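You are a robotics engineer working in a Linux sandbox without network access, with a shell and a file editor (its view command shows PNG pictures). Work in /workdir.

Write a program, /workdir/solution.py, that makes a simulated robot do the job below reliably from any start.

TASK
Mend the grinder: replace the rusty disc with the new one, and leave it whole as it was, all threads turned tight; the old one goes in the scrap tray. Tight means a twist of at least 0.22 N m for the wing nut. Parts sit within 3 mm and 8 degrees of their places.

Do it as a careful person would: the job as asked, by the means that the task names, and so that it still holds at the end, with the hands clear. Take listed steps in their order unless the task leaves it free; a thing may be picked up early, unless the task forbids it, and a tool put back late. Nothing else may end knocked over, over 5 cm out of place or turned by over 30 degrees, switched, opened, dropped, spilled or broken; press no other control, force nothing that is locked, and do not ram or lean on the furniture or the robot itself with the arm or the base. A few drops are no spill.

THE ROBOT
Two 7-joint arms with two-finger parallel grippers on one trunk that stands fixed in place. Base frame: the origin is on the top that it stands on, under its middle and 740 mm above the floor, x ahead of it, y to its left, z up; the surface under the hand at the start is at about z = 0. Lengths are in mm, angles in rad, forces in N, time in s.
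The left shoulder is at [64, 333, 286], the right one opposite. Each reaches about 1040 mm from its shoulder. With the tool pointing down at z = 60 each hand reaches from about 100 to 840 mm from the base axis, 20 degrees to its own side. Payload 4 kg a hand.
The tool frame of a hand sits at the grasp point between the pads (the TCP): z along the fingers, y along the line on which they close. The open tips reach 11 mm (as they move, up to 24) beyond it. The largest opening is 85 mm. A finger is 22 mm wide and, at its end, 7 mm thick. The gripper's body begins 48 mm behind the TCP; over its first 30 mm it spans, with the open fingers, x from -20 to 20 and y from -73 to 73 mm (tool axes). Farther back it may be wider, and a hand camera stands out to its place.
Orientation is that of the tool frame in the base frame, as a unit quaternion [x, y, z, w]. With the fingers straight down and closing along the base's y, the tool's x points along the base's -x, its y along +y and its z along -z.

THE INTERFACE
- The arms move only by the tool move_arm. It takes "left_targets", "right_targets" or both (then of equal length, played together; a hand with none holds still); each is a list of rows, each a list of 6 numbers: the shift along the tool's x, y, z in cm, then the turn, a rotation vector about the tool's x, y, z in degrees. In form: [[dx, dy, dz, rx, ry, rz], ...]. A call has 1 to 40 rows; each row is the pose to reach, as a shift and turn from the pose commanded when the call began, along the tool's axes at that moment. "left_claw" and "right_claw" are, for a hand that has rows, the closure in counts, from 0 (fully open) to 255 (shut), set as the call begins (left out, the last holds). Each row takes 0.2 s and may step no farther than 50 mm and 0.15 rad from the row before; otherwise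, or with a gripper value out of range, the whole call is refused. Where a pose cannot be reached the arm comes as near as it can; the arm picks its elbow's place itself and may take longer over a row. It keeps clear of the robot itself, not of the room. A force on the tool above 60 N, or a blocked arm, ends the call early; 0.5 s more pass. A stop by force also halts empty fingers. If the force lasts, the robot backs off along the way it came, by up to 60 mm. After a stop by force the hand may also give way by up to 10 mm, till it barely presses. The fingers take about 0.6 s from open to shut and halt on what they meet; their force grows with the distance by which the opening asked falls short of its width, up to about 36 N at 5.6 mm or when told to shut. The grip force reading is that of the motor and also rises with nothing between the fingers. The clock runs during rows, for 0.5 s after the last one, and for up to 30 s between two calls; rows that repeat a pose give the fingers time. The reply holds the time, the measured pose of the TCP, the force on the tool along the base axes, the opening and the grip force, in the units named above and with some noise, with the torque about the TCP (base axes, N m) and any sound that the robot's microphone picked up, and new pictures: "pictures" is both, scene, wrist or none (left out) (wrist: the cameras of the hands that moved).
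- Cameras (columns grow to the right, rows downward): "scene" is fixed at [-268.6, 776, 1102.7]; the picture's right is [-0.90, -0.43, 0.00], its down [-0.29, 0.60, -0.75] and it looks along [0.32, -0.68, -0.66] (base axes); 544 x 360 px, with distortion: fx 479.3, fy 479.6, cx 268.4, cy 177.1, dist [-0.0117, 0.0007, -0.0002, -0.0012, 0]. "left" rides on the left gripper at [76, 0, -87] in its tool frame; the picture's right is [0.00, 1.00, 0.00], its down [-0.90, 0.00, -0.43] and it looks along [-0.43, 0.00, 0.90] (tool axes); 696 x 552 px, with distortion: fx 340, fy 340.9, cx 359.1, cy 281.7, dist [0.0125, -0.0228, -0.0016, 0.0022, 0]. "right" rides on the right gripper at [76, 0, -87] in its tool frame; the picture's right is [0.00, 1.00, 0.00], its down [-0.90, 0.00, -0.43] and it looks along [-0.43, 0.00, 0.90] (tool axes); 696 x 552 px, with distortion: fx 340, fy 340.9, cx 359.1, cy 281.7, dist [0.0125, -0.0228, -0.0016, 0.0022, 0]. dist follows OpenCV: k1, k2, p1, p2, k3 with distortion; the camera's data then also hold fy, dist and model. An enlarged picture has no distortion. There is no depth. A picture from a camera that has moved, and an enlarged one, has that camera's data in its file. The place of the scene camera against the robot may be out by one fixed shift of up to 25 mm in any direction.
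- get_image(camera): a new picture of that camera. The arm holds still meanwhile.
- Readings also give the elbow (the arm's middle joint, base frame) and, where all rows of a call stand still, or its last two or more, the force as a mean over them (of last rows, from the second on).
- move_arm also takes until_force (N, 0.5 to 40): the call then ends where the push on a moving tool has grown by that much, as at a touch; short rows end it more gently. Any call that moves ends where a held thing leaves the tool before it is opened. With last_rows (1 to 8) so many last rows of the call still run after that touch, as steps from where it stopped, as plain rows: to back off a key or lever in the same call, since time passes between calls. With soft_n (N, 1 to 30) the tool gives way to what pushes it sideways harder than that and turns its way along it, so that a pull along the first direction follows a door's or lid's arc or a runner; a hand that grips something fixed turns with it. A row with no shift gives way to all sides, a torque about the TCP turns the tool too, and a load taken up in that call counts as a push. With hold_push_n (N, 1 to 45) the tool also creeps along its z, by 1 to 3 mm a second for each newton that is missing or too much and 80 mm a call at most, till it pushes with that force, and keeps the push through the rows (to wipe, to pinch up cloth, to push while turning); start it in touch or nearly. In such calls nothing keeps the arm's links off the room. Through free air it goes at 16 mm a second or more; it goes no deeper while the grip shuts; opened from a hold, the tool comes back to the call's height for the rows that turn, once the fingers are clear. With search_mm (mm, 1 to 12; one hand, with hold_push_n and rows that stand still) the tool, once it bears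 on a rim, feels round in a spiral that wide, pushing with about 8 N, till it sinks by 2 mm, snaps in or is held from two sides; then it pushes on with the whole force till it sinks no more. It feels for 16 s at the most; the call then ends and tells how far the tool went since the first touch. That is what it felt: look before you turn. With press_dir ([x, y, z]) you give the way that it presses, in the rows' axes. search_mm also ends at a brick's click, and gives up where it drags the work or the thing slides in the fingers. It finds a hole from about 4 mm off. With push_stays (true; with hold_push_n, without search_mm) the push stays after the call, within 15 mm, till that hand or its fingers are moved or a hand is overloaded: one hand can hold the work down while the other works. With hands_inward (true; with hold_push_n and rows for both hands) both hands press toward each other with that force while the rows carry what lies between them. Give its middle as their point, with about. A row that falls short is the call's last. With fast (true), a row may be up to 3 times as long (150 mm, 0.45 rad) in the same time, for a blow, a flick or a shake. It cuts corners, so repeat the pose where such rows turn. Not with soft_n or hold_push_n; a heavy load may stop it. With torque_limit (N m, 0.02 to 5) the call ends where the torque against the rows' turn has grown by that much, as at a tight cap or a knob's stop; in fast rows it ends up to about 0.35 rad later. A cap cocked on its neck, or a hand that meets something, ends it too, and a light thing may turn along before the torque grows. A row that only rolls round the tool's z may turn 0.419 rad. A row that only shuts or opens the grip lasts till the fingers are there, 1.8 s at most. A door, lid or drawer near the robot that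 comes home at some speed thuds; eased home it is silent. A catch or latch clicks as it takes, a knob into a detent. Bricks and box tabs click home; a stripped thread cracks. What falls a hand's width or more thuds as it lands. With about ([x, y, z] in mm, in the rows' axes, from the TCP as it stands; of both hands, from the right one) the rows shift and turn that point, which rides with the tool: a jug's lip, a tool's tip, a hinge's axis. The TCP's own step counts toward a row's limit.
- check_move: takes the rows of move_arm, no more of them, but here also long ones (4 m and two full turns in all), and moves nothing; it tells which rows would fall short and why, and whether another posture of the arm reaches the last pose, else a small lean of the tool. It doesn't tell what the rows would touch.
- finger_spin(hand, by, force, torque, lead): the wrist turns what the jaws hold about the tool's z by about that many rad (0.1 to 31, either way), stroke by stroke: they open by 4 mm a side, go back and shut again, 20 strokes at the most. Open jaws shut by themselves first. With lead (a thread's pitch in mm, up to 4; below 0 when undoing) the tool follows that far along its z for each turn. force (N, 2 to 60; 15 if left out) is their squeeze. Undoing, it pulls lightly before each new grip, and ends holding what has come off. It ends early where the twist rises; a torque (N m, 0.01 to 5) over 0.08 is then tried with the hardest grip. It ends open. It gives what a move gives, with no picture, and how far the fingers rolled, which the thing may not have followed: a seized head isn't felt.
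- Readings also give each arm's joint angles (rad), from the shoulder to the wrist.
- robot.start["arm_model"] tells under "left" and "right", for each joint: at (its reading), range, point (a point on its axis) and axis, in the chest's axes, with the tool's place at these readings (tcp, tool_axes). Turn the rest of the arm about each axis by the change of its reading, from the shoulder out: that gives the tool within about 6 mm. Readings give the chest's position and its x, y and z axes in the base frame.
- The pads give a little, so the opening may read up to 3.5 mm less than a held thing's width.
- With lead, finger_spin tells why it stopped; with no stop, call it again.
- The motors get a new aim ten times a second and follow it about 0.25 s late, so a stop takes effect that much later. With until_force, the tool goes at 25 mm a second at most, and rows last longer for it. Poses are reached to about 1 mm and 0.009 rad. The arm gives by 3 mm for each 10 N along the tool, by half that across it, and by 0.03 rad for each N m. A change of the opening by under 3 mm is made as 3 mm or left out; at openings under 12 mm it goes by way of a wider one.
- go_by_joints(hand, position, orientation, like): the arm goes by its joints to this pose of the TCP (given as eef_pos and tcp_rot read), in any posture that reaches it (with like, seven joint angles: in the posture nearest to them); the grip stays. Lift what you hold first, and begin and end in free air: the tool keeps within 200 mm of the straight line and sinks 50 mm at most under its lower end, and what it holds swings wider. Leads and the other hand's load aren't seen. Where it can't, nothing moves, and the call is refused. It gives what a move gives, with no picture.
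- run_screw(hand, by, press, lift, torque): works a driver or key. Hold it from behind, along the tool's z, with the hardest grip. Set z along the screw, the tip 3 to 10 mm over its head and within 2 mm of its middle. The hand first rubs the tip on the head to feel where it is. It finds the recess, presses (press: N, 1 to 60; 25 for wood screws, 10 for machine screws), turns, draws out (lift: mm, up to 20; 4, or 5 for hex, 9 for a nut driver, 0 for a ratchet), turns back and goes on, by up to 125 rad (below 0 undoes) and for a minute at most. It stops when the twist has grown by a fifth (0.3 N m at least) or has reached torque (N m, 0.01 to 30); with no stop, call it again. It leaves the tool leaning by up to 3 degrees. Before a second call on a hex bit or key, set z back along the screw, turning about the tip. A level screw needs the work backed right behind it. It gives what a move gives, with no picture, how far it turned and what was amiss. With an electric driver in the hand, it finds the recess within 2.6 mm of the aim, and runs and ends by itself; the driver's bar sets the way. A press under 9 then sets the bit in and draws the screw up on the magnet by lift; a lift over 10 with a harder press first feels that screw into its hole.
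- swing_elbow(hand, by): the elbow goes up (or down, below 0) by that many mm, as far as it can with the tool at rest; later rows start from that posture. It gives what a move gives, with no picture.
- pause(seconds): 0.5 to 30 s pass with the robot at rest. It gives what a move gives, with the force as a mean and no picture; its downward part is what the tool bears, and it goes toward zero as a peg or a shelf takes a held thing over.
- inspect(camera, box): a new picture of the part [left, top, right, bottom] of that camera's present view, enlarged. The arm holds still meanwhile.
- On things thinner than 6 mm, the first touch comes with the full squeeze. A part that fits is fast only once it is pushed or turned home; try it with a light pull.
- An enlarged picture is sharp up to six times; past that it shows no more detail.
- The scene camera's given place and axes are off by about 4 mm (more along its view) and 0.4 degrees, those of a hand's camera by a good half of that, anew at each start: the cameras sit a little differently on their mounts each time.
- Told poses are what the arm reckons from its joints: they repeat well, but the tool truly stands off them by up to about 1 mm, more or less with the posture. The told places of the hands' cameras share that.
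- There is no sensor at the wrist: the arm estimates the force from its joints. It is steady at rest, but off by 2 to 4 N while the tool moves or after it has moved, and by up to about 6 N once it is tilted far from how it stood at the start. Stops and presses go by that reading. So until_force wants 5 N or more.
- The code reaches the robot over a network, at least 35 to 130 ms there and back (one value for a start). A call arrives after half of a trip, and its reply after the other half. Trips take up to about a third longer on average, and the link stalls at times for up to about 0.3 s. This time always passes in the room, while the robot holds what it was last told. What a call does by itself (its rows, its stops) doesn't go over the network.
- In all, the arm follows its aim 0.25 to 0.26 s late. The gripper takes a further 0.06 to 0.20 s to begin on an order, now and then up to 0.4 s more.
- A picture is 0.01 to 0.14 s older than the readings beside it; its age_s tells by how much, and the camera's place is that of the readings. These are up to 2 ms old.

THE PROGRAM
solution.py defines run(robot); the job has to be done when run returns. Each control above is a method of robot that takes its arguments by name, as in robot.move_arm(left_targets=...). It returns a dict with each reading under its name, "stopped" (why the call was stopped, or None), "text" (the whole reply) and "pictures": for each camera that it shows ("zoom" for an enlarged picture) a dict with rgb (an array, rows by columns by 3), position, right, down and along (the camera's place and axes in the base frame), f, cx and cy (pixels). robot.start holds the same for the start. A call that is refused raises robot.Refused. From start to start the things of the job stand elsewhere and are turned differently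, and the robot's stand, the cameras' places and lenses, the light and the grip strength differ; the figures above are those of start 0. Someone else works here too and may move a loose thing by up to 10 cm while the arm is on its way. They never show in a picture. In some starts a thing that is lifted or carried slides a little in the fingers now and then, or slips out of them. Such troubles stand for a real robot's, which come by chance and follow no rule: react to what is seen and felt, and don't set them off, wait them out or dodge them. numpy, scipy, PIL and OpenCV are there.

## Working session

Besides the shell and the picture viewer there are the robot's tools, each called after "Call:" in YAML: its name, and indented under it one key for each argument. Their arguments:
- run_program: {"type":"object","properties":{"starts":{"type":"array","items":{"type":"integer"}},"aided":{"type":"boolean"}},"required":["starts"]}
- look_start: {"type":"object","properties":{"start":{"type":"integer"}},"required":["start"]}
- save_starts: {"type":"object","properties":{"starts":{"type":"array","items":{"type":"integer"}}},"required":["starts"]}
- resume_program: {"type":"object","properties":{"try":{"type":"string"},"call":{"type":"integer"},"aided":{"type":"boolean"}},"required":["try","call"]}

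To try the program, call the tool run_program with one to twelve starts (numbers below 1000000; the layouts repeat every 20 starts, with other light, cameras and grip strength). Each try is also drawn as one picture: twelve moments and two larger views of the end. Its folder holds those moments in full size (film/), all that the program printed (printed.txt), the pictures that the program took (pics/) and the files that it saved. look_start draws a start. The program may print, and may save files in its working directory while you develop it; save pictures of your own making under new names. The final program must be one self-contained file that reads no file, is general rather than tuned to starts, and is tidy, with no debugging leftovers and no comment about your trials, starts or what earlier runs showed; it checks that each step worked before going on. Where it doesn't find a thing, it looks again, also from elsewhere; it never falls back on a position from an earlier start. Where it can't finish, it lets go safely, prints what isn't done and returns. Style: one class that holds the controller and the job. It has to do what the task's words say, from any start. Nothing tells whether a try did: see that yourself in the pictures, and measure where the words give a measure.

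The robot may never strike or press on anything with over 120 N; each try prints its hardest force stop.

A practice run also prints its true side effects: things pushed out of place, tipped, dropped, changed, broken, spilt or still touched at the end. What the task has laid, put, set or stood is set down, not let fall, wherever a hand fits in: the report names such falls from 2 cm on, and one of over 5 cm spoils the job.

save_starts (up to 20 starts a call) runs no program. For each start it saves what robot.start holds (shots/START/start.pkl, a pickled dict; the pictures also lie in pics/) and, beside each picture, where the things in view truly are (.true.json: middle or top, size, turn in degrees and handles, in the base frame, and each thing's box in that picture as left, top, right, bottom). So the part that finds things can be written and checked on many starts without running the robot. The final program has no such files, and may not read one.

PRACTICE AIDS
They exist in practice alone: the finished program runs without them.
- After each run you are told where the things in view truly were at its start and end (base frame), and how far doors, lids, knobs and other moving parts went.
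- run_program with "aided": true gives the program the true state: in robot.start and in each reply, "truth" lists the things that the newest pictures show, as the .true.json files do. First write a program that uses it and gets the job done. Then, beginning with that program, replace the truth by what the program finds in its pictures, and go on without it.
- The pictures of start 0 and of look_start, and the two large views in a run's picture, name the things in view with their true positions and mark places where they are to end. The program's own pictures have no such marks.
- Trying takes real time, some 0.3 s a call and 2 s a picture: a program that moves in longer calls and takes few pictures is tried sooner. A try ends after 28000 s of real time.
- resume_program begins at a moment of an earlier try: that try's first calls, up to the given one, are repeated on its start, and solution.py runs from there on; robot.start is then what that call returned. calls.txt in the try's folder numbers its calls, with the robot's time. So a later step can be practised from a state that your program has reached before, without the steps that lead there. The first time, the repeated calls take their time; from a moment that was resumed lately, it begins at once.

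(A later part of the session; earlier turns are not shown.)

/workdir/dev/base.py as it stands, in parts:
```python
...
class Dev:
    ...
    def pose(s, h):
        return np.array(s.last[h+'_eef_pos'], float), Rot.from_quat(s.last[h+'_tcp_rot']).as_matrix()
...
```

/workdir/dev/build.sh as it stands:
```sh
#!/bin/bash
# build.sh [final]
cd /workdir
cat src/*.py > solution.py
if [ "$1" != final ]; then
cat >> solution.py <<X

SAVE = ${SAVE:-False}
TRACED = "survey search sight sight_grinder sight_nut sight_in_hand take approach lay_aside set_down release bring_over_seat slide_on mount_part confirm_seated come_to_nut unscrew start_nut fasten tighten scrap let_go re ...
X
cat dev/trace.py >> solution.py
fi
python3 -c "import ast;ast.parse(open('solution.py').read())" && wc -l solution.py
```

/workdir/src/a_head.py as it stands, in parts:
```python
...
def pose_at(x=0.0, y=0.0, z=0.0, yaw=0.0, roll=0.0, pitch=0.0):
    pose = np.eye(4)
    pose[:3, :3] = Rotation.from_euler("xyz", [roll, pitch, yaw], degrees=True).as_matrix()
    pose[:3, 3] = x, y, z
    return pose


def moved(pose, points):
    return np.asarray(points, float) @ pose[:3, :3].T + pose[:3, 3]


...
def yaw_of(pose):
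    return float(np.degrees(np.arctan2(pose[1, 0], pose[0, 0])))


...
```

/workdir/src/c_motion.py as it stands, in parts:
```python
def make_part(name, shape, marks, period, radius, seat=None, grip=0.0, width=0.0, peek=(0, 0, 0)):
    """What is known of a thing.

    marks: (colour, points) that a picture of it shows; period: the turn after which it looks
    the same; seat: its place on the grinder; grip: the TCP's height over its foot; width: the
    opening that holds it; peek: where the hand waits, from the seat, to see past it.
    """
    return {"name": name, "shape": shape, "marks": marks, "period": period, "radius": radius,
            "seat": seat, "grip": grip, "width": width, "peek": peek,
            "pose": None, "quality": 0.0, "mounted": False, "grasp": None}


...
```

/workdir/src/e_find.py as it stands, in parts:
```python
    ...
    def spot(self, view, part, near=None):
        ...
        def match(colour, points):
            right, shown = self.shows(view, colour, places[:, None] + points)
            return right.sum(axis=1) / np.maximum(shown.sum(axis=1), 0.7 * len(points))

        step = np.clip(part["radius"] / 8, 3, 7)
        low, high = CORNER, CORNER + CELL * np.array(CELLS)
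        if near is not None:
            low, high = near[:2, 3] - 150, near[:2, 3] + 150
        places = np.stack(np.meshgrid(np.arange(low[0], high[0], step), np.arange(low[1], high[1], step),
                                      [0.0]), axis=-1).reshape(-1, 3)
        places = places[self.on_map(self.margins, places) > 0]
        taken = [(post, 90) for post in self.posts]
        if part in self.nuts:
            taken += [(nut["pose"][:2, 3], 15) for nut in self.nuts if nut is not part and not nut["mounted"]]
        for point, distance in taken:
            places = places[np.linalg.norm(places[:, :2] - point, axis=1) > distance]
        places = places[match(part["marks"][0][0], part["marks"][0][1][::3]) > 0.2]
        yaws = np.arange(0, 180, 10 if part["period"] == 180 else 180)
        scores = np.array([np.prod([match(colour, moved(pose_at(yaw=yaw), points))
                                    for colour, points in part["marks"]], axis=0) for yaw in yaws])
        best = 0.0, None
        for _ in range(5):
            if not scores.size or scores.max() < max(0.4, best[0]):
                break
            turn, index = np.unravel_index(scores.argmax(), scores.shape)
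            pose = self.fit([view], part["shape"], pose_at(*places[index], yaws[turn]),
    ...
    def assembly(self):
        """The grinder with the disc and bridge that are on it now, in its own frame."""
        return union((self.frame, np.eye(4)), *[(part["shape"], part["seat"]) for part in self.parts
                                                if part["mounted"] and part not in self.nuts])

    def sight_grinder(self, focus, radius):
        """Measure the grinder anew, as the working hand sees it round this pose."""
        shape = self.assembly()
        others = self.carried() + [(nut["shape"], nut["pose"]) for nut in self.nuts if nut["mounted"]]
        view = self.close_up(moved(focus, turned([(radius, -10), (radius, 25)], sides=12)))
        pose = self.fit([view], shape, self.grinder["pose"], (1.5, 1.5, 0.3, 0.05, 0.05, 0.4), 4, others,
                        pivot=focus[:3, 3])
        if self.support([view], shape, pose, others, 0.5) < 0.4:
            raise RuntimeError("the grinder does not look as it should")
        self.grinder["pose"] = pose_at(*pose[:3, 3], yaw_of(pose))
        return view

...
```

```bash
cd /workdir && cat src/f_job.py dev/trace.py
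```

```text
    # ------------------------------------------------------------ taking and setting down

    def grips(self, part, pose):
        """(cost, hand pose) for the ways to hold a part that stands at this pose."""
        yaws = np.arange(0, 360, 30 if part["period"] == 90 else 180)
        return [(0.0, pose @ pose_at(z=part["grip"], yaw=yaw)) for yaw in yaws]

    def hover(self, pose):
        return shifted(pose, z=85)

    def approach(self, part, goal):
        """Bring a hand that reaches both the part and the goal over the part; returns its grip."""
        places = [part["pose"][:2, 3], goal[:2, 3]]
        fallback = None
        for hand in self.hands_for(places):
            self.make_room(hand, places)
            options = [(cost, [self.hover(pose), pose]) for cost, pose in self.grips(part, part["pose"])]
            option = self.choose(hand, options)
            if option:
                fallback = fallback or (hand, option)
                ends = [(0.0, [self.hover(pose), pose]) for pose in
                        (self.twisted(hand, goal[:3, 3] + [0, 0, part["grip"]], twist) for twist in (-90, 0, 90))]
                if self.choose(hand, ends):
                    fallback = hand, option
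                    break
        if fallback is None:
            raise RuntimeError(f"neither hand reaches the {part['name']}")
        self.hand, (_, (hover, grip)) = fallback
        self.make_room(self.hand, places)
        self.travel(hover, OPEN)
        return np.linalg.inv(part["pose"]) @ grip

    def take(self, part, goal):
        """Pick a part up from the grinder or the bench."""
        for _ in range(4):
            grip = self.approach(part, goal)
            before = part["pose"]
            if part["mounted"]:
                self.sight_grinder(part["pose"], part["radius"] + 10)
                part["pose"] = self.seat_of(part)
            elif not self.sight(part):
                self.search(part)
                continue
            if apart(before, part["pose"]) < 25 and (part["period"] == 90 or angle_between(before, part["pose"]) < 20):
                break
        else:
            raise RuntimeError(f"the {part['name']} is not where it was")
        if part["period"] == 90:
            grip = pose_at(z=part["grip"], yaw=yaw_of(self.aim[self.hand]) - yaw_of(part["pose"]))
        target = part["pose"] @ grip
        self.settle(shifted(target, z=30), AJAR)
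        view = self.close_up(moved(part["pose"], part["shape"]["points"]))
        pose = self.fit([view], part["shape"], part["pose"], (1.5, 1.5, 0.2, 0.1, 0.1, 2), 3)
        if self.support([view], part["shape"], pose, slack=0.5) < 0.4:
            raise RuntimeError(f"the {part['name']} is not where it was")
        part["pose"], target = pose, pose_at(*pose[:3, 3], yaw_of(pose)) @ grip
        self.settle(shifted(target, z=30))
        self.lower(self.hand_pose(self.hand)[2, 3] - target[2, 3], force=10)
        if self.hand_pose(self.hand)[2, 3] > target[2, 3] + 3:
            raise RuntimeError(f"the fingers met something over the {part['name']}")
        self.settle(target)
        self.close_on(part)
        self.sight_in_hand((1.5, 1.0, 0.3, 0.2, 0.2, 3), 3)
        part["mounted"] = False
        self.rise(30, step=6)

    def close_on(self, part):
        self.grip(SHUT)
        if abs(self.opening(self.hand) - part["width"]) > 3:
            raise RuntimeError(f"the fingers did not close on the {part['name']}")
        self.held = part
        part["grasp"] = np.linalg.inv(self.hand_pose(self.hand)) @ part["pose"]
        part["grasp"][1, 3] = 0.0

    def check_grasp(self):
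        self.sight_in_hand((3, 0.5, 3, 1, 8, 8), 6)

    def holding_at(self, pose):
        """The hand pose that puts the held part at this pose."""
        return pose @ np.linalg.inv(self.held["grasp"])

    def release(self):
        """Open where the held part rests and draw the hand up."""
        part = self.held
        pose = self.hand_pose(self.hand) @ part["grasp"]
        part["pose"], self.held = pose_at(*pose[:3, 3], yaw_of(pose)), None
        self.grip(AJAR)
        self.rise(85)

    def set_down(self, pose):
        """Lower the held part onto a level surface and let go once that bears it."""
        self.check_grasp()
        self.go(self.holding_at(shifted(pose, z=12)))
        for force in (6, 9):
            gap = (self.hand_pose(self.hand) @ self.held["grasp"])[2, 3] - pose[2, 3]
            gap -= self.lower(gap + 5, force)
            if gap < 2.5:
                return self.release()
        raise RuntimeError(f"something is in the way of the {self.held['name']}")

    def free_places(self, part):
        """(cost, hand poses, part pose) for the spots on the bench where the held part can wait."""
        points = self.ground[::2, ::2][self.margins[::2, ::2] > 130]
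        costs = np.linalg.norm(points - self.aim[self.hand][:2, 3], axis=1)
        reach = np.linalg.norm(points - self.base[self.hand], axis=1)
        good = (reach > 270) & (reach < 700) & (points[:, 0] > 120)
        for post in self.posts:
            good &= np.linalg.norm(points - post, axis=1) > 200
        for thing in (self.grinder, self.tray, *self.parts):
            if thing is not part and not thing["mounted"]:
                gap = np.linalg.norm(points - thing["pose"][:2, 3], axis=1) - thing["radius"] - part["radius"]
                good &= gap > 25
                costs += 2 * np.maximum(0, 70 - gap)
        points, costs = points[good], costs[good]
        good = (self.height_near(points, part["radius"] + 25) == 0) & self.near(self.open_above, points, 35).all(axis=1)
        points, costs = points[good], costs[good]
        costs += np.maximum(0, self.height_near(points, 120) - 70)
        options = []
        while len(points) and len(options) < 48:
            point, cost = points[costs.argmin()], costs.min()
            for twist in np.arange(-140, 141, 40):
                yaw = yaw_of(self.twisted(self.hand, (*point, 0), twist) @ part["grasp"])
                pose = pose_at(*point, 0, yaw)
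                options.append((cost, [self.hover(self.holding_at(pose)), self.holding_at(pose)], pose))
            far = np.linalg.norm(points - point, axis=1) > 50
            points, costs = points[far], costs[far]
        return options

    def lay_aside(self):
        """Stand the held part on a free spot of the bench."""
        part = self.held
        for _ in range(4):
            options = self.free_places(part)
            if options:
                self.make_room(self.hand, [self.aim[self.hand][:2, 3], options[0][2][:2, 3]])
            option = self.choose(self.hand, options)
            if option is None:
                break
            _, (hover, _), pose = option
            self.travel(hover)
            view = self.look(self.hand)
            spot = moved(pose, np.vstack([ring(r, 0) for r in np.arange(5, part["radius"] + 20, 5)]))
            bare, shown = self.shows(view, "wood", spot)
            if np.sum(shown & ~bare) < 0.05 * shown.sum():
                return self.set_down(pose)
            self.free[np.linalg.norm(self.ground - spot[shown & ~bare, :2].mean(axis=0), axis=2) < 50, :2] = False
            self.map_bench(view)
        raise RuntimeError(f"there is no free spot for the {part['name']}")

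    # ------------------------------------------------------------ fitting

    def bring_over_seat(self, options, top):
        """Carry the held part to just over what it has to slide onto, all measured anew.

        options are (cost, the part's pose on the grinder, further hand poses to be in reach).
        """
        part = self.held
        choices = []
        for cost, seat, further in options:
            end = self.holding_at(self.grinder["pose"] @ seat)
            peek = moved(pose_at(yaw=yaw_of(end)), part["peek"])
            choices.append((cost, [shifted(end, *peek), shifted(end, z=part["peek"][2]), end, *further], seat))
        self.make_room(self.hand, [self.aim[self.hand][:2, 3], self.seat_of(part)[:2, 3]])
        choice = self.choose(self.hand, choices)
        if choice is None:
            raise RuntimeError(f"this hand cannot fit the {part['name']}")
        _, (peek, *_), seat = choice
        self.travel(peek)
        self.sight_grinder(self.seat_of(part), max(45, part["radius"] + 35))
        self.check_grasp()
        pose = self.grinder["pose"] @ seat
        self.go(self.holding_at(shifted(pose, z=part["peek"][2])))
        over = shifted(pose, z=top + 4 - part["seat"][2, 3])
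        self.settle(self.holding_at(over))
        self.check_grasp()
        self.settle(self.holding_at(over))
        return pose

    def held_foot(self):
        """Height of the held part's foot as the grinder has it."""
        return (self.hand_pose(self.hand) @ self.held["grasp"])[2, 3] - self.grinder["pose"][2, 3]

    def slide_on(self, level, force):
        """Lower the held part to this level, feeling for the opening if it stands on a rim."""
        self.lower(self.held_foot() - level + 4, force)
        if self.held_foot() > level + 2:
            self.lower(self.held_foot() - level + 4, force + 4)
        if self.held_foot() > level + 2:
            self.play([self.aim[self.hand]] * 5, hold_push_n=10, search_mm=4)
            self.lower(self.held_foot() - level + 4, force)
        if self.held_foot() > level + 2:
            raise RuntimeError(f"the {self.held['name']} does not go down onto its seat")

    def mount_part(self, part):
        """Put the new disc on the shaft or the bridge on the studs."""
        if not part["mounted"]:
            self.take(part, self.seat_of(part))
            turns = np.arange(0, 360, part["period"])
            options = [(150.0 * (part is self.bridge and turn > 0), part["seat"] @ pose_at(yaw=turn), [])
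                       for turn in turns]
            self.bring_over_seat(options, STUD_TOP if part is self.bridge else SHAFT_TOP)
            self.slide_on(part["seat"][2, 3], 12)
            self.release()
            part["mounted"] = True
        self.confirm_seated(part)

    def confirm_seated(self, part):
        view = self.sight_grinder(self.seat_of(part), part["radius"] + 35)
        seat = self.seat_of(part)
        pose = self.fit([view], part["shape"], seat, (0.7, 0.7, 3, 2, 2, 3), 4)
        if (self.support([view], part["shape"], pose, slack=0.5) < 0.45 or tilt_of(pose) > 3
                or np.linalg.norm(pose[:3, 3] - seat[:3, 3]) > 2.5):
            raise RuntimeError(f"the {part['name']} does not sit in its place")
        part["pose"] = seat

    # ------------------------------------------------------------ the wing nuts

    def stroke_ranges(self, hand, nut):
        """(cost, poses, first yaw) for the half turns in which a hand could work this nut."""
        point = self.seat_of(nut)[:3, 3] + [0, 0, nut["grip"]]
        options = []
        for spare, middles in ((30, (0, -25, 25, -50, 50)), (0, (0, -40, 40, -75, 75))):
            for middle in middles:
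                start = self.twisted(hand, point, middle - 90 - spare)
                poses = [self.hover(start), start, *self.rolled(start, 180 + 2 * spare)]
                options.append((abs(middle) + 100 * (not spare), poses, yaw_of(start) + spare))
        return options

    def come_to_nut(self, nut):
        """Set the open fingers round a nut on its stud. Returns the yaw where the strokes' range begins."""
        place = self.seat_of(nut)[:2, 3]
        for hand in self.hands_for([place]):
            self.make_room(hand, [place])
            option = self.choose(hand, self.stroke_ranges(hand, nut))
            if option:
                break
        else:
            raise RuntimeError(f"neither hand can turn the {nut['name']}")
        self.hand, first = hand, option[2]

        def grip():
            return pose_at(*nut["pose"][:2, 3], nut["pose"][2, 3] + nut["grip"],
                           first + (yaw_of(nut["pose"]) - first) % 180)

        self.travel(self.hover(grip()), OPEN)
        self.sight_nut(nut)
        self.travel(shifted(grip(), z=35), AJAR)
        self.sight_nut(nut)
        self.travel(shifted(grip(), z=35))
        self.lower(self.hand_pose(hand)[2, 3] - grip()[2, 3], force=10)
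        if self.hand_pose(hand)[2, 3] > grip()[2, 3] + 3:
            raise RuntimeError(f"the fingers met something over the {nut['name']}")
        return first

    def regrip(self, nut, angle):
        """Open, roll the hand by this angle round the nut and shut it again."""
        aim = self.aim[self.hand]
        start = pose_at(*nut["pose"][:2, 3], nut["pose"][2, 3] + nut["grip"], yaw_of(aim))
        self.follow([aim] * 4 + glide(aim, start) + self.rolled(start, angle), AJAR)
        self.grip(SHUT)
        if abs(self.opening(self.hand) - nut["width"]) > 3:
            raise RuntimeError(f"the fingers did not close on the {nut['name']}")

    def comes_off(self):
        """Try with a light pull whether the thread has let go of the gripped nut."""
        before = self.hand_pose(self.hand)[2, 3]
        self.rise(3.5, step=2)
        if self.hand_pose(self.hand)[2, 3] > before + 1.5:
            return True
        self.rise(-3.5)
        return False

    def unscrew(self, nut):
        """Turn a nut off its stud; it ends in the hand."""
        first = self.come_to_nut(nut)
        self.regrip(nut, 0)
        for _ in range(22):
            angle = 180 - wrapped(yaw_of(self.aim[self.hand]) - first - 90) - 90
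            self.follow(self.rolled(self.aim[self.hand], angle))
            nut["pose"] = shifted(nut["pose"] @ pose_at(yaw=angle), z=PITCH * angle / 360)
            if nut["pose"][2, 3] > STUD_TOP - 5 and self.comes_off():
                self.held, nut["mounted"] = nut, False
                nut["grasp"] = pose_at(z=-nut["grip"] - 0.5)
                self.rise(25, step=6)
                return self.sight_in_hand((1.5, 0.5, 2, 1, 3, 15), 6)
            self.regrip(nut, -180)
        raise RuntimeError(f"the {nut['name']} does not come off")

    def start_nut(self, nut):
        """Set a nut on its stud and turn it till the thread holds it. Returns the strokes' first yaw."""
        self.take(nut, self.seat_of(nut))
        options, firsts = [], {}
        for cost, poses, first in self.stroke_ranges(self.hand, nut):
            yaw = first + 180 + yaw_of(nut["grasp"]) - yaw_of(self.grinder["pose"])
            seat = nut["seat"] @ pose_at(yaw=yaw)
            options.append((cost, seat, self.rolled(self.holding_at(self.grinder["pose"] @ seat), -200)))
        pose = self.bring_over_seat(options, STUD_TOP)
        first = yaw_of(self.aim[self.hand]) - 180
        self.slide_on(STUD_TOP - 2.8, 6)
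        start = self.aim[self.hand]
        stop = self.play([shifted(swung(start, pose[:2, 3], -180 * share), z=-1.2 * share)
                          for share in np.arange(1, 24) / 23], torque_limit=0.6)
        if stop or self.comes_off():
            raise RuntimeError(f"the {nut['name']} did not take the thread")
        nut["pose"] = pose_at(*pose[:2, 3], self.held_foot() + self.grinder["pose"][2, 3], yaw_of(pose) - 180)
        nut["mounted"], self.held = True, None
        return first

    def turning_torque(self):
        return self.state[f"{self.hand}_torque"][2]

    def fasten(self, nut):
        """Run a nut down its stud and turn it tight."""
        first = self.come_to_nut(nut) if nut["mounted"] else self.start_nut(nut)
        for _ in range(24):
            left = wrapped(yaw_of(self.aim[self.hand]) - first - 90) + 90
            self.regrip(nut, 180 if left < 30 else 0)
            left += 180 * (left < 30)
            start = self.aim[self.hand]
            stop = self.play(self.rolled(start, -left), torque_limit=0.5)
            angle = left - wrapped(yaw_of(self.aim[self.hand]) - first - 90) - 90
            nut["pose"] = pose_at(*nut["pose"][:2, 3], max(self.seat_of(nut)[2, 3], nut["pose"][2, 3] - PITCH * angle / 360),
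                                  yaw_of(self.aim[self.hand]))
            if stop and self.tighten(left - angle + 25):
                break
        else:
            raise RuntimeError(f"the {nut['name']} does not get tight")
        nut["pose"] = self.seat_of(nut)
        self.rise(50)
        self.sight_nut(nut)
        if abs(nut["pose"][2, 3] - self.seat_of(nut)[2, 3]) > 2:
            raise RuntimeError(f"the {nut['name']} is stuck before its seat")

    def tighten(self, room):
        """Turn on in small steps. True if the twist, felt as the fingers let go, was enough."""
        for _ in range(int(room // 7)):
            self.play(self.rolled(self.aim[self.hand], -7) * 2)
            if self.turning_torque() > 0.8:
                break
        loaded = self.turning_torque()
        self.grip(AJAR)
        return loaded - self.turning_torque() > 0.5

    # ------------------------------------------------------------ the job

    def remove_nut(self, nut):
        if nut["mounted"]:
            self.unscrew(nut)
            self.lay_aside()

    def remove_bridge(self, bridge):
        if bridge["mounted"]:
            self.take(bridge, bridge["pose"])
            self.lay_aside()

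    def scrap(self, disc):
        """Set the old disc down in the middle of the tray."""
        self.take(disc, self.tray["pose"])
        for _ in range(4):
            before = self.tray["pose"]
            options = []
            for twist in np.arange(-150, 151, 30):
                yaw = yaw_of(self.twisted(self.hand, before[:3, 3], twist) @ disc["grasp"])
                end = self.holding_at(pose_at(*before[:2, 3], TRAY_FLOOR, yaw))
                options.append((0.0, [self.hover(end) @ pose_at(x=45), self.hover(end), end], yaw))
            self.make_room(self.hand, [self.aim[self.hand][:2, 3], before[:2, 3]])
            option = self.choose(self.hand, options)
            if option is None:
                raise RuntimeError("this hand does not reach the tray")
            self.travel(option[1][0])
            if not self.sight(self.tray):
                self.search(self.tray)
            elif apart(before, self.tray["pose"]) < 25:
                pose = pose_at(*self.tray["pose"][:2, 3], TRAY_FLOOR, option[2])
                self.go(self.hover(self.holding_at(pose)))
                return self.set_down(pose)
        raise RuntimeError("the tray is not where it was")

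    def let_go(self):
        """After a mishap: stand what is held on the bench, open the hand and draw it up."""
        if self.hand is None:
            return
        if self.held:
            self.rise(max(0.0, 170 - self.held_foot()))
            self.lay_aside()
        else:
            self.grip(AJAR if self.opening(self.hand) < 70 else OPEN)
            self.rise(60)

    def attempt(self, step, *arguments):
        for last in [False] * 4 + [True]:
            try:
                return step(*arguments)
            except (RuntimeError, self.robot.Refused) as trouble:
                print(f"{trouble}")
                self.let_go()
                if last:
                    raise

    def run(self):
        steps = [("find the things", self.survey),
                 *[(f"take off the {nut['name']}", self.remove_nut, nut) for nut in self.nuts],
                 ("take off the bridge", self.remove_bridge, self.bridge),
                 ("put the rusty disc in the tray", self.scrap, self.rusty),
                 ("put the new disc on the shaft", self.mount_part, self.new),
                 ("put the bridge back", self.mount_part, self.bridge),
                 *[(f"turn the {nut['name']} tight", self.fasten, nut) for nut in self.nuts]]
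        try:
            while steps:
                self.attempt(*steps[0][1:])
                steps.pop(0)
            self.rise(100)
            print("The grinder is mended.")
        except (RuntimeError, self.robot.Refused):
            print("Not done: " + "; ".join(step[0] for step in steps) + ".")


def run(robot):
    GrinderMender(robot).run()


# ======================= development trace (not part of the final program) =======================
import pickle, time, traceback, os
np.set_printoptions(precision=1, suppress=True, linewidth=250)
LOG = open("log.txt", "w")
def six(T):
    e = Rotation.from_matrix(T[:3, :3]).as_euler("xyz", degrees=True)
    return "(%.1f %.1f %.1f | r%.1f p%.1f y%.1f)" % (*T[:3, 3], *e)
def log(*a):
    print(*a, file=LOG, flush=True)

class Spy:
    def __init__(s, robot):
        s.r = robot; s.start = robot.start; s.Refused = robot.Refused; s.n = 0; s.truth = {}; s.clock = 0
    def __getattr__(s, name):
        f = getattr(s.r, name)
        def call(**k):
            s.n += 1
            try:
                r = f(**k)
            except s.Refused as e:
                log("   REFUSED", name, e); raise
            s.clock = r.get("clock", s.clock)
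            if r.get("pictures") and r.get("truth") is not None:
                s.truth = r["truth"]
            if name == "check_move":
                if "every row is in reach" not in r["text"]:
                    log(f"   #{s.n} check", list(k)[0], len(list(k.values())[0]), r["text"][:260].replace("\n", " "))
            elif name in ("get_image", "inspect"):
                s.pic = list(r["pictures"].values())[0]
            else:
                h = "left" if "left_targets" in k or k.get("hand") == "left" else "right"
                extra = [l for l in r["text"].split("\n") if not l.startswith(("left_", "right_", "clock", "chest")) and "joints allow" not in l]
                T = pose_at(*r[h + "_eef_pos"]); T[:3, :3] = Rotation.from_quat(r[h + "_tcp_rot"]).as_matrix()
                opts = {a: b for a, b in k.items() if not a.endswith("targets")}
                log(f"   #{s.n} t{r['clock']} {h[0]} {len(k.get(h + '_targets', []))} {opts or ''} {six(T @ FLIP)} F{r[h + '_wrist_force']} Tz{r[h + '_torque'][2]} o{r[h + '_opening']} j7 {r[h + '_joint angles'][6]:.2f} el{np.round(r[h + '_elbow']).astype(int).tolist()}", " / ".join(extra)[:330])
            return r
        return call

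class Traced(GrinderMender):
    count = 0
    def dump(self, tag, view, things):
        im = np.clip(view["rgb"][..., ::-1], 0, 255).astype(np.uint8).copy()
        for i, (sh, po) in enumerate(things):
            idx = self.outline(view, sh, po, [t for j, t in enumerate(things) if j != i])
            for q in self.project(view, moved(po, sh["points"][idx]))[0]:
                cv2.circle(im, (int(q[0] * 16), int(q[1] * 16)), 14, [(0, 255, 0), (255, 0, 255), (0, 255, 255)][i % 3], -1, cv2.LINE_AA, 4)
        cv2.imwrite(f"v{self.robot.n:04d}_{tag}.jpg", im, [cv2.IMWRITE_JPEG_QUALITY, 80])
    def make_view(self, picture, hand=None):
        view = super().make_view(picture, hand)
        pickle.dump((picture, hand, self.state and {k: v for k, v in self.state.items() if k not in ("pictures", "arm_model")}, self.mount, self.correction), open(f"p{self.robot.n:04d}.pkl", "wb")) if SAVE else None
        self.view = view
        return view
    def support(self, views, shape, pose, others=(), slack=0.35):
        value = super().support(views, shape, pose, others, slack)
        if slack == 0.5:
            self.count += 1
            log(f"      #{self.robot.n} support {value:.2f} at {six(pose)}")
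            self.dump(str(self.count), views[0], [(shape, pose)])
        return value
    def spot(self, view, part, *a, **k):
        q, p = super().spot(view, part, *a, **k)[:2]
        log(f"      #{self.robot.n} spot {part['name']} {q:.2f}", six(p) if p is not None else None)
        return q, p
    def truth_line(self):
        return "; ".join(f"{t['name']} {t['centre']} y{t['yaw']} t{t['tilt']} {t['foot_top_z']}" for t in self.robot.truth if "centre" in t)

def wrap(name):
    def method(self, *a, **k):
        log(f"{name} t{self.robot.clock} #{self.robot.n}", *[x["name"] if isinstance(x, dict) and "name" in x else six(x) if isinstance(x, np.ndarray) and x.shape == (4, 4) else "" for x in a])
        try:
            r = getattr(GrinderMender, name)(self, *a, **k)
        except RuntimeError as e:
            log(f"!! {name}: {e}"); raise
        if name.startswith(("sight", "survey", "confirm")) and self.robot.truth:
            log("      truth", self.truth_line())
        if name == "survey":
            log("      found", [(t["name"], six(t["pose"]), round(t["quality"], 2)) for t in (self.grinder, self.new, self.tray)])
            log("      mounts", {h: six(m) for h, m in self.mount.items()})
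            pickle.dump((self.heights, self.margins, self.open_above), open("map.pkl", "wb"))
        if name == "sight_in_hand":
            log("      held at", six(self.hand_pose(self.hand) @ self.held["grasp"]))
        return r
    setattr(Traced, name, method)
for name in TRACED:
    if hasattr(GrinderMender, name): wrap(name)

def run(robot):
    t = time.time()
    m = Traced(Spy(robot))
    try:
        m.run()
    except Exception:
        log(traceback.format_exc()); print(traceback.format_exc()[-700:])
    print("t", m.robot.clock, "calls", m.robot.n, "real", round(time.time() - t))
```

```bash
cd /workdir && cat dev/lab.py dev/det.py dev/base.py; ls; ls runs; ls runs/011_start10 | head -30; ls runs/008_start10 | head
```

```text
import pickle,glob,json,sys,time,os
src=''.join(open(f).read() for f in sorted(glob.glob('/workdir/src/*.py')))
exec(src)
np.set_printoptions(precision=2,suppress=True,linewidth=200)
def load(f): return pickle.load(open(f,'rb'))
class Fake:
    def __init__(s,d): s.start=d
    def get_image(s,camera): return {'pictures':{camera:s.start['pictures'][camera]}}
def mender(start):
    m=GrinderMender(Fake(load(f'/workdir/shots/{start}/start.pkl')))
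    for h in HANDS: m.calibrate(h)
    return m
def truth(start):
    T={}
    for c in ('scene','left','right'):
        for t in json.load(open(f'/workdir/shots/{start}/pics/000_{c}.true.json'))['things']:
            if 'centre' in t: T[t['name']]=t
            else: T.setdefault(t['name'],dict(t,centre=t['top']))
    return T
def draw(v,view,things,k=1.0,gain=1.0):
    im=np.clip(view['rgb'][...,::-1]*gain,0,255).astype(np.uint8); im=cv2.resize(im,None,fx=k,fy=k,interpolation=cv2.INTER_CUBIC)
    for i,(sh,po) in enumerate(things):
        idx=v.outline(view,sh,po,[t for j,t in enumerate(things) if j!=i])
        px,_=v.project(view,moved(po,sh['points'][idx]))
        for q in (px+0.5)*k-0.5: cv2.circle(im,(int(q[0]*16),int(q[1]*16)),16,[(0,255,0),(255,0,255),(0,255,255),(255,255,0),(0,0,255)][i%5],-1,cv2.LINE_AA,4)
    return im
def sheet(ims,cols,f='/workdir/dev/t.png'):
    H=max(i.shape[0] for i in ims);W=max(i.shape[1] for i in ims)
    out=np.zeros((H*((len(ims)+cols-1)//cols),W*cols,3),np.uint8)
    for n,i in enumerate(ims): out[n//cols*H:n//cols*H+i.shape[0],n%cols*W:n%cols*W+i.shape[1]]=i
    cv2.imwrite(f,out)
def six(T): return np.r_[T[:3,3],np.degrees(Rotation.from_matrix(T[:3,:3]).as_rotvec())]
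def replay(run,n,start=None):
    """mender + view for saved picture n of a run"""
    picture,hand,state,mount,corr=load(f'/workdir/runs/{run}/p{n:04d}.pkl')
    m=GrinderMender(Fake(load('/workdir/shots/0/start.pkl')))
    m.state=state; m.mount=mount; m.correction=corr; m.hand=hand
    m.margins=np.full(CELLS,200.)
    v=m.make_view(picture,hand)
    return m,v
def classes(v):
    c=v['colours']; out=np.zeros(v['rgb'].shape,np.uint8)
    for k,col in (('wood',(60,140,60)),('metal',(220,220,220)),('rust',(0,160,255)),('red',(0,0,255))): out[c[k]]=col
    out[~v['clear']]//=3
    return out
from lab import *
for s in range(int(sys.argv[1]),int(sys.argv[2])):
    m=mender(s); T=truth(s); t0=time.time()
    views=[m.look(c) for c in ("left","right","scene")]; t1=time.time()
    out=[]
    for th,name in ((m.grinder,'pressure bridge'),(m.new,'new disc'),(m.tray,'scrap tray')):
        o=name[-6:]+':'
        for v in views:
            q,p=m.spot(v,th)
            if p is None: o+='      -      '
            elif name in T: o+=' %.2f/%3.0f/%3.0f'%(q,np.linalg.norm(p[:2,3]-T[name]['centre'][:2]),wrapped(yaw_of(p)-T[name]['yaw'],180) if th is not m.new else 0)
            else: o+=' %.2f/  ?/  ?'%q
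        out.append(o)
    print(s,' | '.join(out),'%.1f %.1f'%(t1-t0,time.time()-t1))
import pickle, time
import numpy as np
import cv2
from scipy.spatial.transform import Rotation as Rot

DOWN = np.diag([-1.0, 1.0, -1.0])
def rz(d):
    return Rot.from_euler('z', d, degrees=True).as_matrix()
def down(yaw, pitch=0.0):
    return rz(yaw) @ DOWN @ Rot.from_euler('y', pitch, degrees=True).as_matrix()

class Dev:
    def __init__(s, robot):
        s.r = robot; s.last = robot.start; s.cmd={h:s.pose(h) for h in ('left','right')}; s.quiet=False
    def pose(s, h):
        return np.array(s.last[h+'_eef_pos'], float), Rot.from_quat(s.last[h+'_tcp_rot']).as_matrix()
    def note(s, tag, r, h):
        s.last = r
        p, R = s.pose(h)
        yaw = np.degrees(np.arctan2(-R[1,0], -R[0,0]))
        extra=[l for l in r['text'].split('\n') if not l.startswith(('left_','right_','clock','chest')) and 'joints allow' not in l]
        if not s.quiet or extra:
            print(f"[{tag}] t={r['clock']} p={np.round(p,1).tolist()} e={np.round(p-s.cmd[h][0],1).tolist()} yaw={yaw:.1f} F={r[h+'_wrist_force']} Tz={r[h+'_torque'][2]} o={r[h+'_opening']} stop={r['stopped']}", extra or '')
        return r
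    def sync(s,h):
        s.cmd[h]=s.pose(h)
    def play(s,h,poses,claw=None,tag='',**kw):
        p0,R0=s.cmd[h]
        rows=[[*map(float,R0.T@(p-p0)/10),*map(float,np.degrees(Rot.from_matrix(R0.T@R).as_rotvec()))] for p,R in poses]
        a = {h+'_targets': rows}
        if claw is not None: a[h+'_claw'] = int(claw)
        r=s.r.move_arm(**a, **kw); s.cmd[h]=poses[-1]
        s.note(tag,r,h)
        if r['stopped'] or 'out of reach' in r['text'] or 'hold_push_n' in kw or 'soft_n' in kw: s.sync(h)
        return r
    def go(s, h, p, R=None, claw=None, step=45., tag='go', hold=0, **kw):
        p0,R0=s.cmd[h]; p=np.array(p,float); R=R0 if R is None else R
        w = Rot.from_matrix(R0.T @ R).as_rotvec()
        n = int(max(1, np.ceil(np.linalg.norm(p-p0)/step), np.ceil(np.linalg.norm(w)/0.14)))
        return s.play(h,[(p0+(p-p0)*k/n,R0@Rot.from_rotvec(w*k/n).as_matrix()) for k in range(1,n+1)]+[(p,R)]*hold,claw,tag,**kw)
    def by(s,h,d,**kw):
        return s.go(h,s.cmd[h][0]+np.array(d,float),**kw)
    def claw(s, h, c, tag='claw'):
        return s.play(h,[s.cmd[h]],c,tag)
    def roll(s, h, deg, tag='roll', claw=None, wait=0, after=(), n=None, **kw):
        """deg: counter-clockwise from above"""
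        p0,R0=s.cmd[h]
        n = n or int(np.ceil(abs(deg)/23.0))
        ps=[(p0,R0)]*wait+[(p0,R0@rz(-deg*k/n)) for k in range(1,n+1)]
        ps+=[(p0+np.array([0,0,z]),ps[-1][1]) for z in after]
        return s.play(h,ps,claw,tag,**kw)
    def save(s, name, r):
        for c, p in r['pictures'].items():
            cv2.imwrite(f'{name}_{c}.png', np.ascontiguousarray(p['rgb'][..., ::-1]))
        pickle.dump(r, open(f'{name}.pkl', 'wb'))
    def snap(s, h, name):
        r = s.r.get_image(camera=h); s.save(name, r); return r
    def zoom(s, h, name, P, half):
        p,R=s.pose(h)
        d=R.T@(np.array(P)-p)-[76,0,-87]
        a=d@[-0.43,0,0.903]
        u=359+340*d[1]/a; v=282+340*(d@[-0.903,0,-0.43])/a
        b = [int(max(0,u-half)), int(max(0,v-half*0.79)), int(min(696,u+half)), int(min(552,v+half*0.79))]
        r = s.r.inspect(camera=h, box=b); s.save(name, r); return r
    def look(s, h, P, R, dist, name, half, up=0.0):
        along = R @ np.array([-0.43, 0, 0.903]); dn = R @ np.array([-0.903, 0, -0.43])
        cam = np.array(P) - along*dist + dn*up
        s.go(h, cam - R @ np.array([76., 0, -87]), R)
        return s.zoom(h,name,P,half)
    def truth(s, r, names):
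        for t in r.get('truth',[]):
            if t['name'] in names: print('      ', t['name'], t.get('centre'), t.get('yaw'), t.get('tilt'), t.get('foot_top_z'))
    def hand(s, h, name, box=(250,250,470,424)):
        r=s.r.inspect(camera=h, box=list(box)); s.save(name,r); return r
    def unscrew(d,h,N,yaw):
        d.go(h,[N[0],N[1],215],down(yaw),claw=90)
        d.go(h,[N[0],N[1],167],step=12)
        z=167
        for i in range(30):
            r=d.roll(h,180,claw=255,wait=4,after=[1.5,3.1,3.1],tag=f'undo{i}')
            z+=0.625
            if d.pose(h)[0][2]>z+1.5: break
            p,R=d.cmd[h]; p=np.array([p[0],p[1],z])
            d.quiet=True
            d.play(h,[(p,R)]*5+[(p,R@rz(180*k/8)) for k in range(1,9)],claw=90,tag='back')
            d.quiet=False
        return z
dev
pics
runs
shots
solution.py
src
start0
002_start1
003_start1
004_start1
004_start5
005_start1
006_start0
006_start1
006_start14
006_start18
006_start2
006_start3
006_start4
006_start5
006_start6
006_start7
006_start8
006_start9
008_start1
008_start10
009_start10
010_start10
011_start1
011_start10
011_start3
011_start8
calls.txt
film
film.png
log.txt
map.pkl
p0001.pkl
p0002.pkl
p0003.pkl
p0004.pkl
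p0007.pkl
p0010.pkl
p0013.pkl
p0016.pkl
p0021.pkl
p0023.pkl
p0075.pkl
p0080.pkl
p0081.pkl
p0088.pkl
p0090.pkl
p0142.pkl
p0145.pkl
p0146.pkl
p0154.pkl
p0159.pkl
p0168.pkl
p0172.pkl
p0173.pkl
p0181.pkl
p0184.pkl
calls.txt
film
film.png
log.txt
map.pkl
p0001.pkl
p0002.pkl
p0003.pkl
p0004.pkl
p0007.pkl
```

View /workdir/start0/pics/000_scene.png

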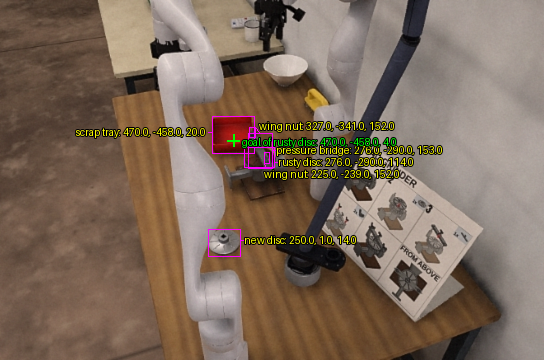

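```bash
cd /workdir && python3 - <<'E'
import re
p='src/e_find.py'; s=open(p).read()
s=s.replace('''        places = places[match(part["marks"][0][0], part["marks"][0][1][::3]) > 0.2]
''','''        colour, core = part["marks"][0]
        core = core[np.argsort(np.linalg.norm(core[:, :2], axis=1))[:8]]
        places = places[np.max([match(colour, moved(pose_at(yaw=yaw), core)) for yaw in (0, 60, 120)], axis=0) > 0.24]
''')
s=s.replace('if part in self.nuts:','if part["kind"] == "nut":')
s=s.replace('if part["mounted"] and part not in self.nuts])','if part["mounted"] and part["kind"] != "nut"])')
s=s.replace('''self.grinder["pose"] = pose_at(*pose[:3, 3], yaw_of(pose))
        return view''','''self.grinder["pose"] = pose_at(*pose[:2, 3], 0, yaw_of(pose))
        return view''')
open(p,'w').write(s)
p='src/c_motion.py'; s=open(p).read()
s=s.replace('return {"name": name, "shape": shape,','return {"name": name, "kind": name.split()[-1], "shape": shape,')
open(p,'w').write(s)
E
grep -n "support\|sight_grinder" runs/011_start10/log.txt | head -70; cd dev && python3 det.py 0 8
```

```text
33:sight_grinder t24.7 #20 (308.8 -82.3 141.1 | r-0.1 p0.0 y134.8) 
34:      #21 support 0.84 at (361.8 -133.9 -0.5 | r-0.1 p-0.0 y134.9)
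36:      #21 support 0.94 at (310.9 -83.3 140.0 | r0.1 p0.0 y135.2)
40:sight_grinder t30.7 #22 (310.9 -83.0 140.5 | r0.0 p0.0 y134.9) 
41:      #23 support 0.97 at (361.2 -133.5 -0.8 | r0.0 p0.1 y135.0)
43:      #23 support 0.90 at (310.3 -82.6 140.7 | r0.1 p0.0 y135.1)
97:      #75 support 0.78 at (1.5 0.4 -26.6 | r3.5 p-0.4 y-18.0)
105:      #81 support 0.96 at (1.1 0.1 -26.3 | r0.5 p-0.4 y-23.6)
118:sight_grinder t205.9 #87 (412.1 -184.4 140.2 | r0.0 p0.0 y135.0) 
119:      #88 support 0.83 at (361.6 -134.2 -1.0 | r0.0 p0.1 y135.0)
121:      #88 support 0.91 at (412.3 -184.7 139.9 | r0.1 p0.1 y135.5)
125:sight_grinder t207.8 #89 (412.6 -185.1 140.0 | r0.0 p0.0 y135.0) 
126:      #90 support 0.82 at (361.5 -134.3 -1.3 | r-0.0 p0.2 y135.0)
128:      #90 support 0.90 at (412.1 -185.1 140.9 | r0.2 p0.0 y135.1)
182:      #142 support 0.80 at (0.6 0.5 -26.7 | r4.4 p-0.5 y-17.0)
189:      #146 support 0.96 at (0.6 0.2 -29.3 | r0.8 p-0.0 y-22.7)
201:sight_grinder t376.8 #153 (359.5 -133.4 130.1 | r-0.1 p0.0 y134.8) 
202:      #154 support 0.86 at (361.6 -133.7 -0.7 | r-0.1 p-0.1 y134.9)
208:      #159 support 0.92 at (361.7 -134.1 129.3 | r-0.1 p0.0 y135.0)
218:      #168 support 0.90 at (-0.5 -0.0 -55.3 | r-0.1 p-0.1 y179.9)
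226:      #173 support 0.91 at (-0.6 -0.1 -55.2 | r0.2 p-0.1 y180.0)
238:sight_grinder t406.9 #180 (359.6 -133.3 100.1 | r-0.1 p0.0 y134.8) 
239:      #181 support 0.85 at (361.2 -134.0 -0.3 | r-0.1 p0.0 y134.9)
243:      #184 support 0.92 at (361.5 -133.5 100.0 | r-0.2 p0.1 y134.9)
253:      #193 support 0.89 at (0.3 0.0 -41.1 | r0.0 p-0.1 y-89.6)
260:      #198 support 0.65 at (194.3 39.5 -0.9 | r-0.0 p0.0 y162.0)
265:      #200 support 0.89 at (0.1 0.0 -41.1 | r-0.4 p-0.1 y-89.5)
279:      #209 support 0.95 at (537.5 -206.8 0.7 | r0.2 p-0.4 y-32.2)
284:      #213 support 0.93 at (537.1 -207.1 -0.0 | r0.4 p-0.7 y-32.2)
292:      #220 support 0.91 at (0.2 0.0 -42.0 | r0.2 p-0.0 y143.0)
298:sight_grinder t451.4 #223 (361.2 -134.0 99.7 | r0.0 p0.0 y134.9) 
299:      #224 support 0.90 at (360.9 -133.5 -0.3 | r-0.0 p-0.0 y134.9)
302:      #225 support 0.91 at (0.1 0.0 -41.9 | r0.4 p-0.1 y144.0)
308:      #228 support 0.91 at (0.1 0.0 -41.9 | r0.4 p-0.2 y144.3)
318:sight_grinder t460.6 #232 (360.9 -133.5 99.7 | r0.0 p0.0 y134.9) 
319:      #233 support 0.79 at (360.8 -133.8 -0.7 | r-0.0 p0.1 y134.9)
321:      #233 support 0.90 at (361.9 -133.6 100.2 | r-0.8 p1.5 y135.0)
329:      #238 support 0.90 at (321.7 -440.7 -1.6 | r-0.2 p0.1 y-2.9)
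333:      #241 support 0.90 at (321.2 -440.9 -1.3 | r-0.2 p0.2 y-2.9)
342:      #249 support 0.90 at (0.6 -0.1 -55.5 | r0.1 p0.6 y179.9)
348:sight_grinder t481.7 #252 (360.8 -133.8 129.3 | r0.0 p0.0 y134.9) 
349:      #253 support 0.72 at (361.2 -133.8 -1.9 | r-0.0 p-0.1 y135.2)
352:      #254 support 0.92 at (0.6 -0.2 -55.0 | r0.5 p0.1 y179.9)
361:      #260 support 0.91 at (0.7 -0.3 -55.0 | r0.5 p0.1 y179.9)
374:sight_grinder t495.5 #267 (361.2 -133.8 128.1 | r0.0 p0.0 y135.2) 
375:      #268 support 0.78 at (361.5 -134.1 -1.1 | r-0.1 p-0.0 y135.3)
377:      #268 support 0.88 at (361.5 -134.3 129.0 | r-0.1 p0.1 y135.3)
386:      #273 support 0.95 at (420.5 80.3 -0.4 | r-0.0 p-0.0 y50.9)
390:      #276 support 0.96 at (420.6 80.5 -0.4 | r0.0 p0.0 y-129.0)
400:      #285 support 0.96 at (0.2 0.0 -25.9 | r-0.5 p-0.3 y0.1)
406:sight_grinder t515.5 #288 (310.4 -83.4 139.9 | r0.0 p0.0 y135.3) 
407:      #289 support 0.78 at (361.3 -133.8 -0.7 | r-0.1 p-0.1 y135.2)
410:      #290 support 0.95 at (0.2 0.1 -28.3 | r0.3 p-0.5 y-0.2)
417:      #294 support 0.96 at (0.2 0.1 -28.3 | r0.4 p-0.5 y-0.0)
471:sight_grinder t669.5 #342 (310.1 -83.2 140.3 | r0.0 p0.0 y135.2) 
472:      #343 support 0.71 at (360.9 -134.2 -0.8 | r-0.0 p-0.1 y135.5)
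474:      #343 support 0.95 at (309.9 -83.7 139.9 | r0.1 p0.1 y-65.6)
483:      #348 support 0.95 at (439.9 -339.2 -0.4 | r-0.0 p-0.0 y1.1)
486:      #350 support 0.96 at (439.4 -339.2 -0.4 | r0.1 p0.0 y-178.9)
495:      #358 support 0.97 at (0.1 0.1 -26.8 | r-0.1 p0.0 y-0.1)
501:sight_grinder t689.0 #361 (412.3 -184.7 140.2 | r0.0 p0.0 y135.5) 
502:      #362 support 0.90 at (361.8 -133.9 -1.2 | r-0.1 p0.0 y134.9)
505:      #363 support 0.97 at (0.2 0.1 -26.8 | r-0.2 p-0.5 y0.0)
511:      #366 support 0.96 at (0.1 0.0 -26.7 | r-0.2 p-0.3 y0.0)
564:sight_grinder t839.4 #413 (412.7 -184.9 139.8 | r0.0 p0.0 y134.9) 
565:      #414 support 0.80 at (361.4 -133.8 -1.0 | r-0.2 p0.1 y134.9)
567:      #414 support 0.94 at (411.6 -185.0 139.7 | r0.2 p0.1 y-113.9)
0 bridge: 0.54/  1/ -0 0.61/  1/ -0 0.51/ 40/ -1 | w disc: 0.72/  1/  0 0.67/  2/  0 0.59/ 30/  0 | p tray: 0.57/  2/ -0 0.58/  1/ -0 0.42/ 18/ -4 0.3 3.0
1 bridge:      -       0.74/  1/  0 0.45/ 33/  0 | w disc: 0.18/207/  0 0.75/  1/  0 0.76/ 39/  0 | p tray:      -            -       0.66/ 27/  0 0.3 1.4
2 bridge: 0.64/  2/ -0 0.53/  1/ -0 0.35/ 23/  1 | w disc: 0.70/  2/  0 0.76/  1/  0 0.25/355/  0 | p tray:      -       0.10/ 83/-22 0.46/ 28/  1 0.2 2.3
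3 bridge: 0.45/  2/  0 0.59/  2/  0 0.30/ 45/ -0 | w disc: 0.69/  1/  0 0.42/  4/  0 0.77/ 41/  0 | p tray: 0.58/  1/  0 0.31/ 11/  3 0.46/ 37/  1 0.3 4.2
4 bridge: 0.65/  1/  0 0.67/  1/ -0 0.35/ 32/ -2 | w disc: 0.55/  1/  0 0.68/  0/  0 0.79/ 31/  0 | p tray:      -            -       0.43/ 25/  0 0.4 2.2
5 bridge: 0.78/  1/  0 0.60/  2/ -0 0.57/ 11/  0 | w disc: 0.39/  3/  0 0.84/  1/  0 0.26/646/  0 | p tray:      -       0.57/  4/ -0 0.69/  9/  0 0.4 3.0
6 bridge: 0.69/  1/ -0 0.49/  2/ -0 0.45/ 27/  1 | w disc: 0.73/  0/  0 0.76/  2/  0 0.85/ 21/  0 | p tray:      -            -       0.22/ 36/ 81 0.5 2.6
7 bridge:      -            -       0.30/ 14/  1 | w disc: 0.13/405/  0 0.69/  1/  0 0.15/625/  0 | p tray:      -            -            -       0.4 1.2
```

```bash
cd /workdir && df -h . | tail -1; du -sh runs; SAVE=False dev/build.sh; cat runs/008_start10/printed.txt; tail -20 runs/008_start10/log.txt | cut -c1-260
```

```text
/dev/vda        252G  2.9G   79G   4% /
1.3G	runs
1436 solution.py
the first wing nut slipped out of the fingers
there is no free spot for the bridge
Not done: take off the bridge; put the rusty disc in the tray; put the new disc on the shaft; put the bridge back; turn the first wing nut tight; turn the second wing nut tight.
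t 380.4 calls 257 real 410
   #248 t370.9 r 1  (361.8 -134.0 214.0 | r-0.0 p0.1 y134.6) F[-0.1, -0.5, -0.2] Tz0.06 o55.1 j7 -1.58 el[178, -328, 690] 
   #249 t371.7 r 1  (360.3 -133.4 215.0 | r-0.0 p0.1 y135.2) F[0.9, -0.5, -0.8] Tz0.01 o55.1 j7 -1.58 el[177, -328, 690] 
      #250 support 0.91 at (360.4 -133.2 129.0 | r-0.1 p0.1 y135.0)
   #251 t372.7 r 1  (360.4 -133.3 213.8 | r-0.0 p0.1 y135.1) F[0.4, -0.2, -0.3] Tz0.01 o55.1 j7 -1.58 el[177, -328, 690] 
   #252 t375.7 r 12 {'until_force': 10} (360.3 -133.3 184.2 | r0.0 p0.0 y135.1) F[-0.8, 0.9, 0.4] Tz0.08 o55.1 j7 -1.61 el[196, -322, 684] 
   #253 t376.5 r 1  (360.3 -133.3 184.2 | r-0.0 p0.1 y135.1) F[-0.9, 0.9, 0.5] Tz0.08 o55.1 j7 -1.61 el[196, -322, 684] 
   #254 t377.9 r 1 {'right_claw': 255} (360.3 -133.3 184.2 | r-0.0 p0.1 y135.1) F[-1.0, 0.6, 0.4] Tz0.08 o7.6 j7 -1.62 el[196, -322, 684] 
sight_in_hand t377.9 #254  
      #255 support 0.90 at (0.3 -0.1 -55.1 | r-0.1 p-0.2 y-0.3)
      truth new disc [536.0, -207.0, 14.0] y148.0 t0 [0.0, 28.0]; pressure bridge [361.0, -134.0, 153.0] y-45.0 t0 [130.0, 176.0]; wing nut [450.0, 53.0, 7.0] y-122.0 t120 [-6.0, 20.0]; wing nut [379.0, -321.0, 11.0] y-1.0 t0 [0.0, 22.0]; rusty disc [361.0, -1
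      held at (360.3 -133.1 129.1 | r-0.1 p-0.1 y134.8)
   #256 t379.6 r 5  (360.5 -133.0 214.3 | r-0.0 p0.1 y135.1) F[-0.8, -0.5, -5.1] Tz0.03 o7.6 j7 -1.57 el[176, -327, 690] 
lay_aside t379.6 #256
!! lay_aside: there is no free spot for the bridge
!! remove_bridge: there is no free spot for the bridge
let_go t379.6 #256
   #257 t380.4 r 1  (359.9 -132.9 223.6 | r-0.0 p0.1 y135.1) F[-0.4, -0.3, -4.1] Tz0.04 o7.6 j7 -1.56 el[170, -328, 692] 
lay_aside t380.4 #257
!! lay_aside: there is no free spot for the bridge
!! let_go: there is no free spot for the bridge
```

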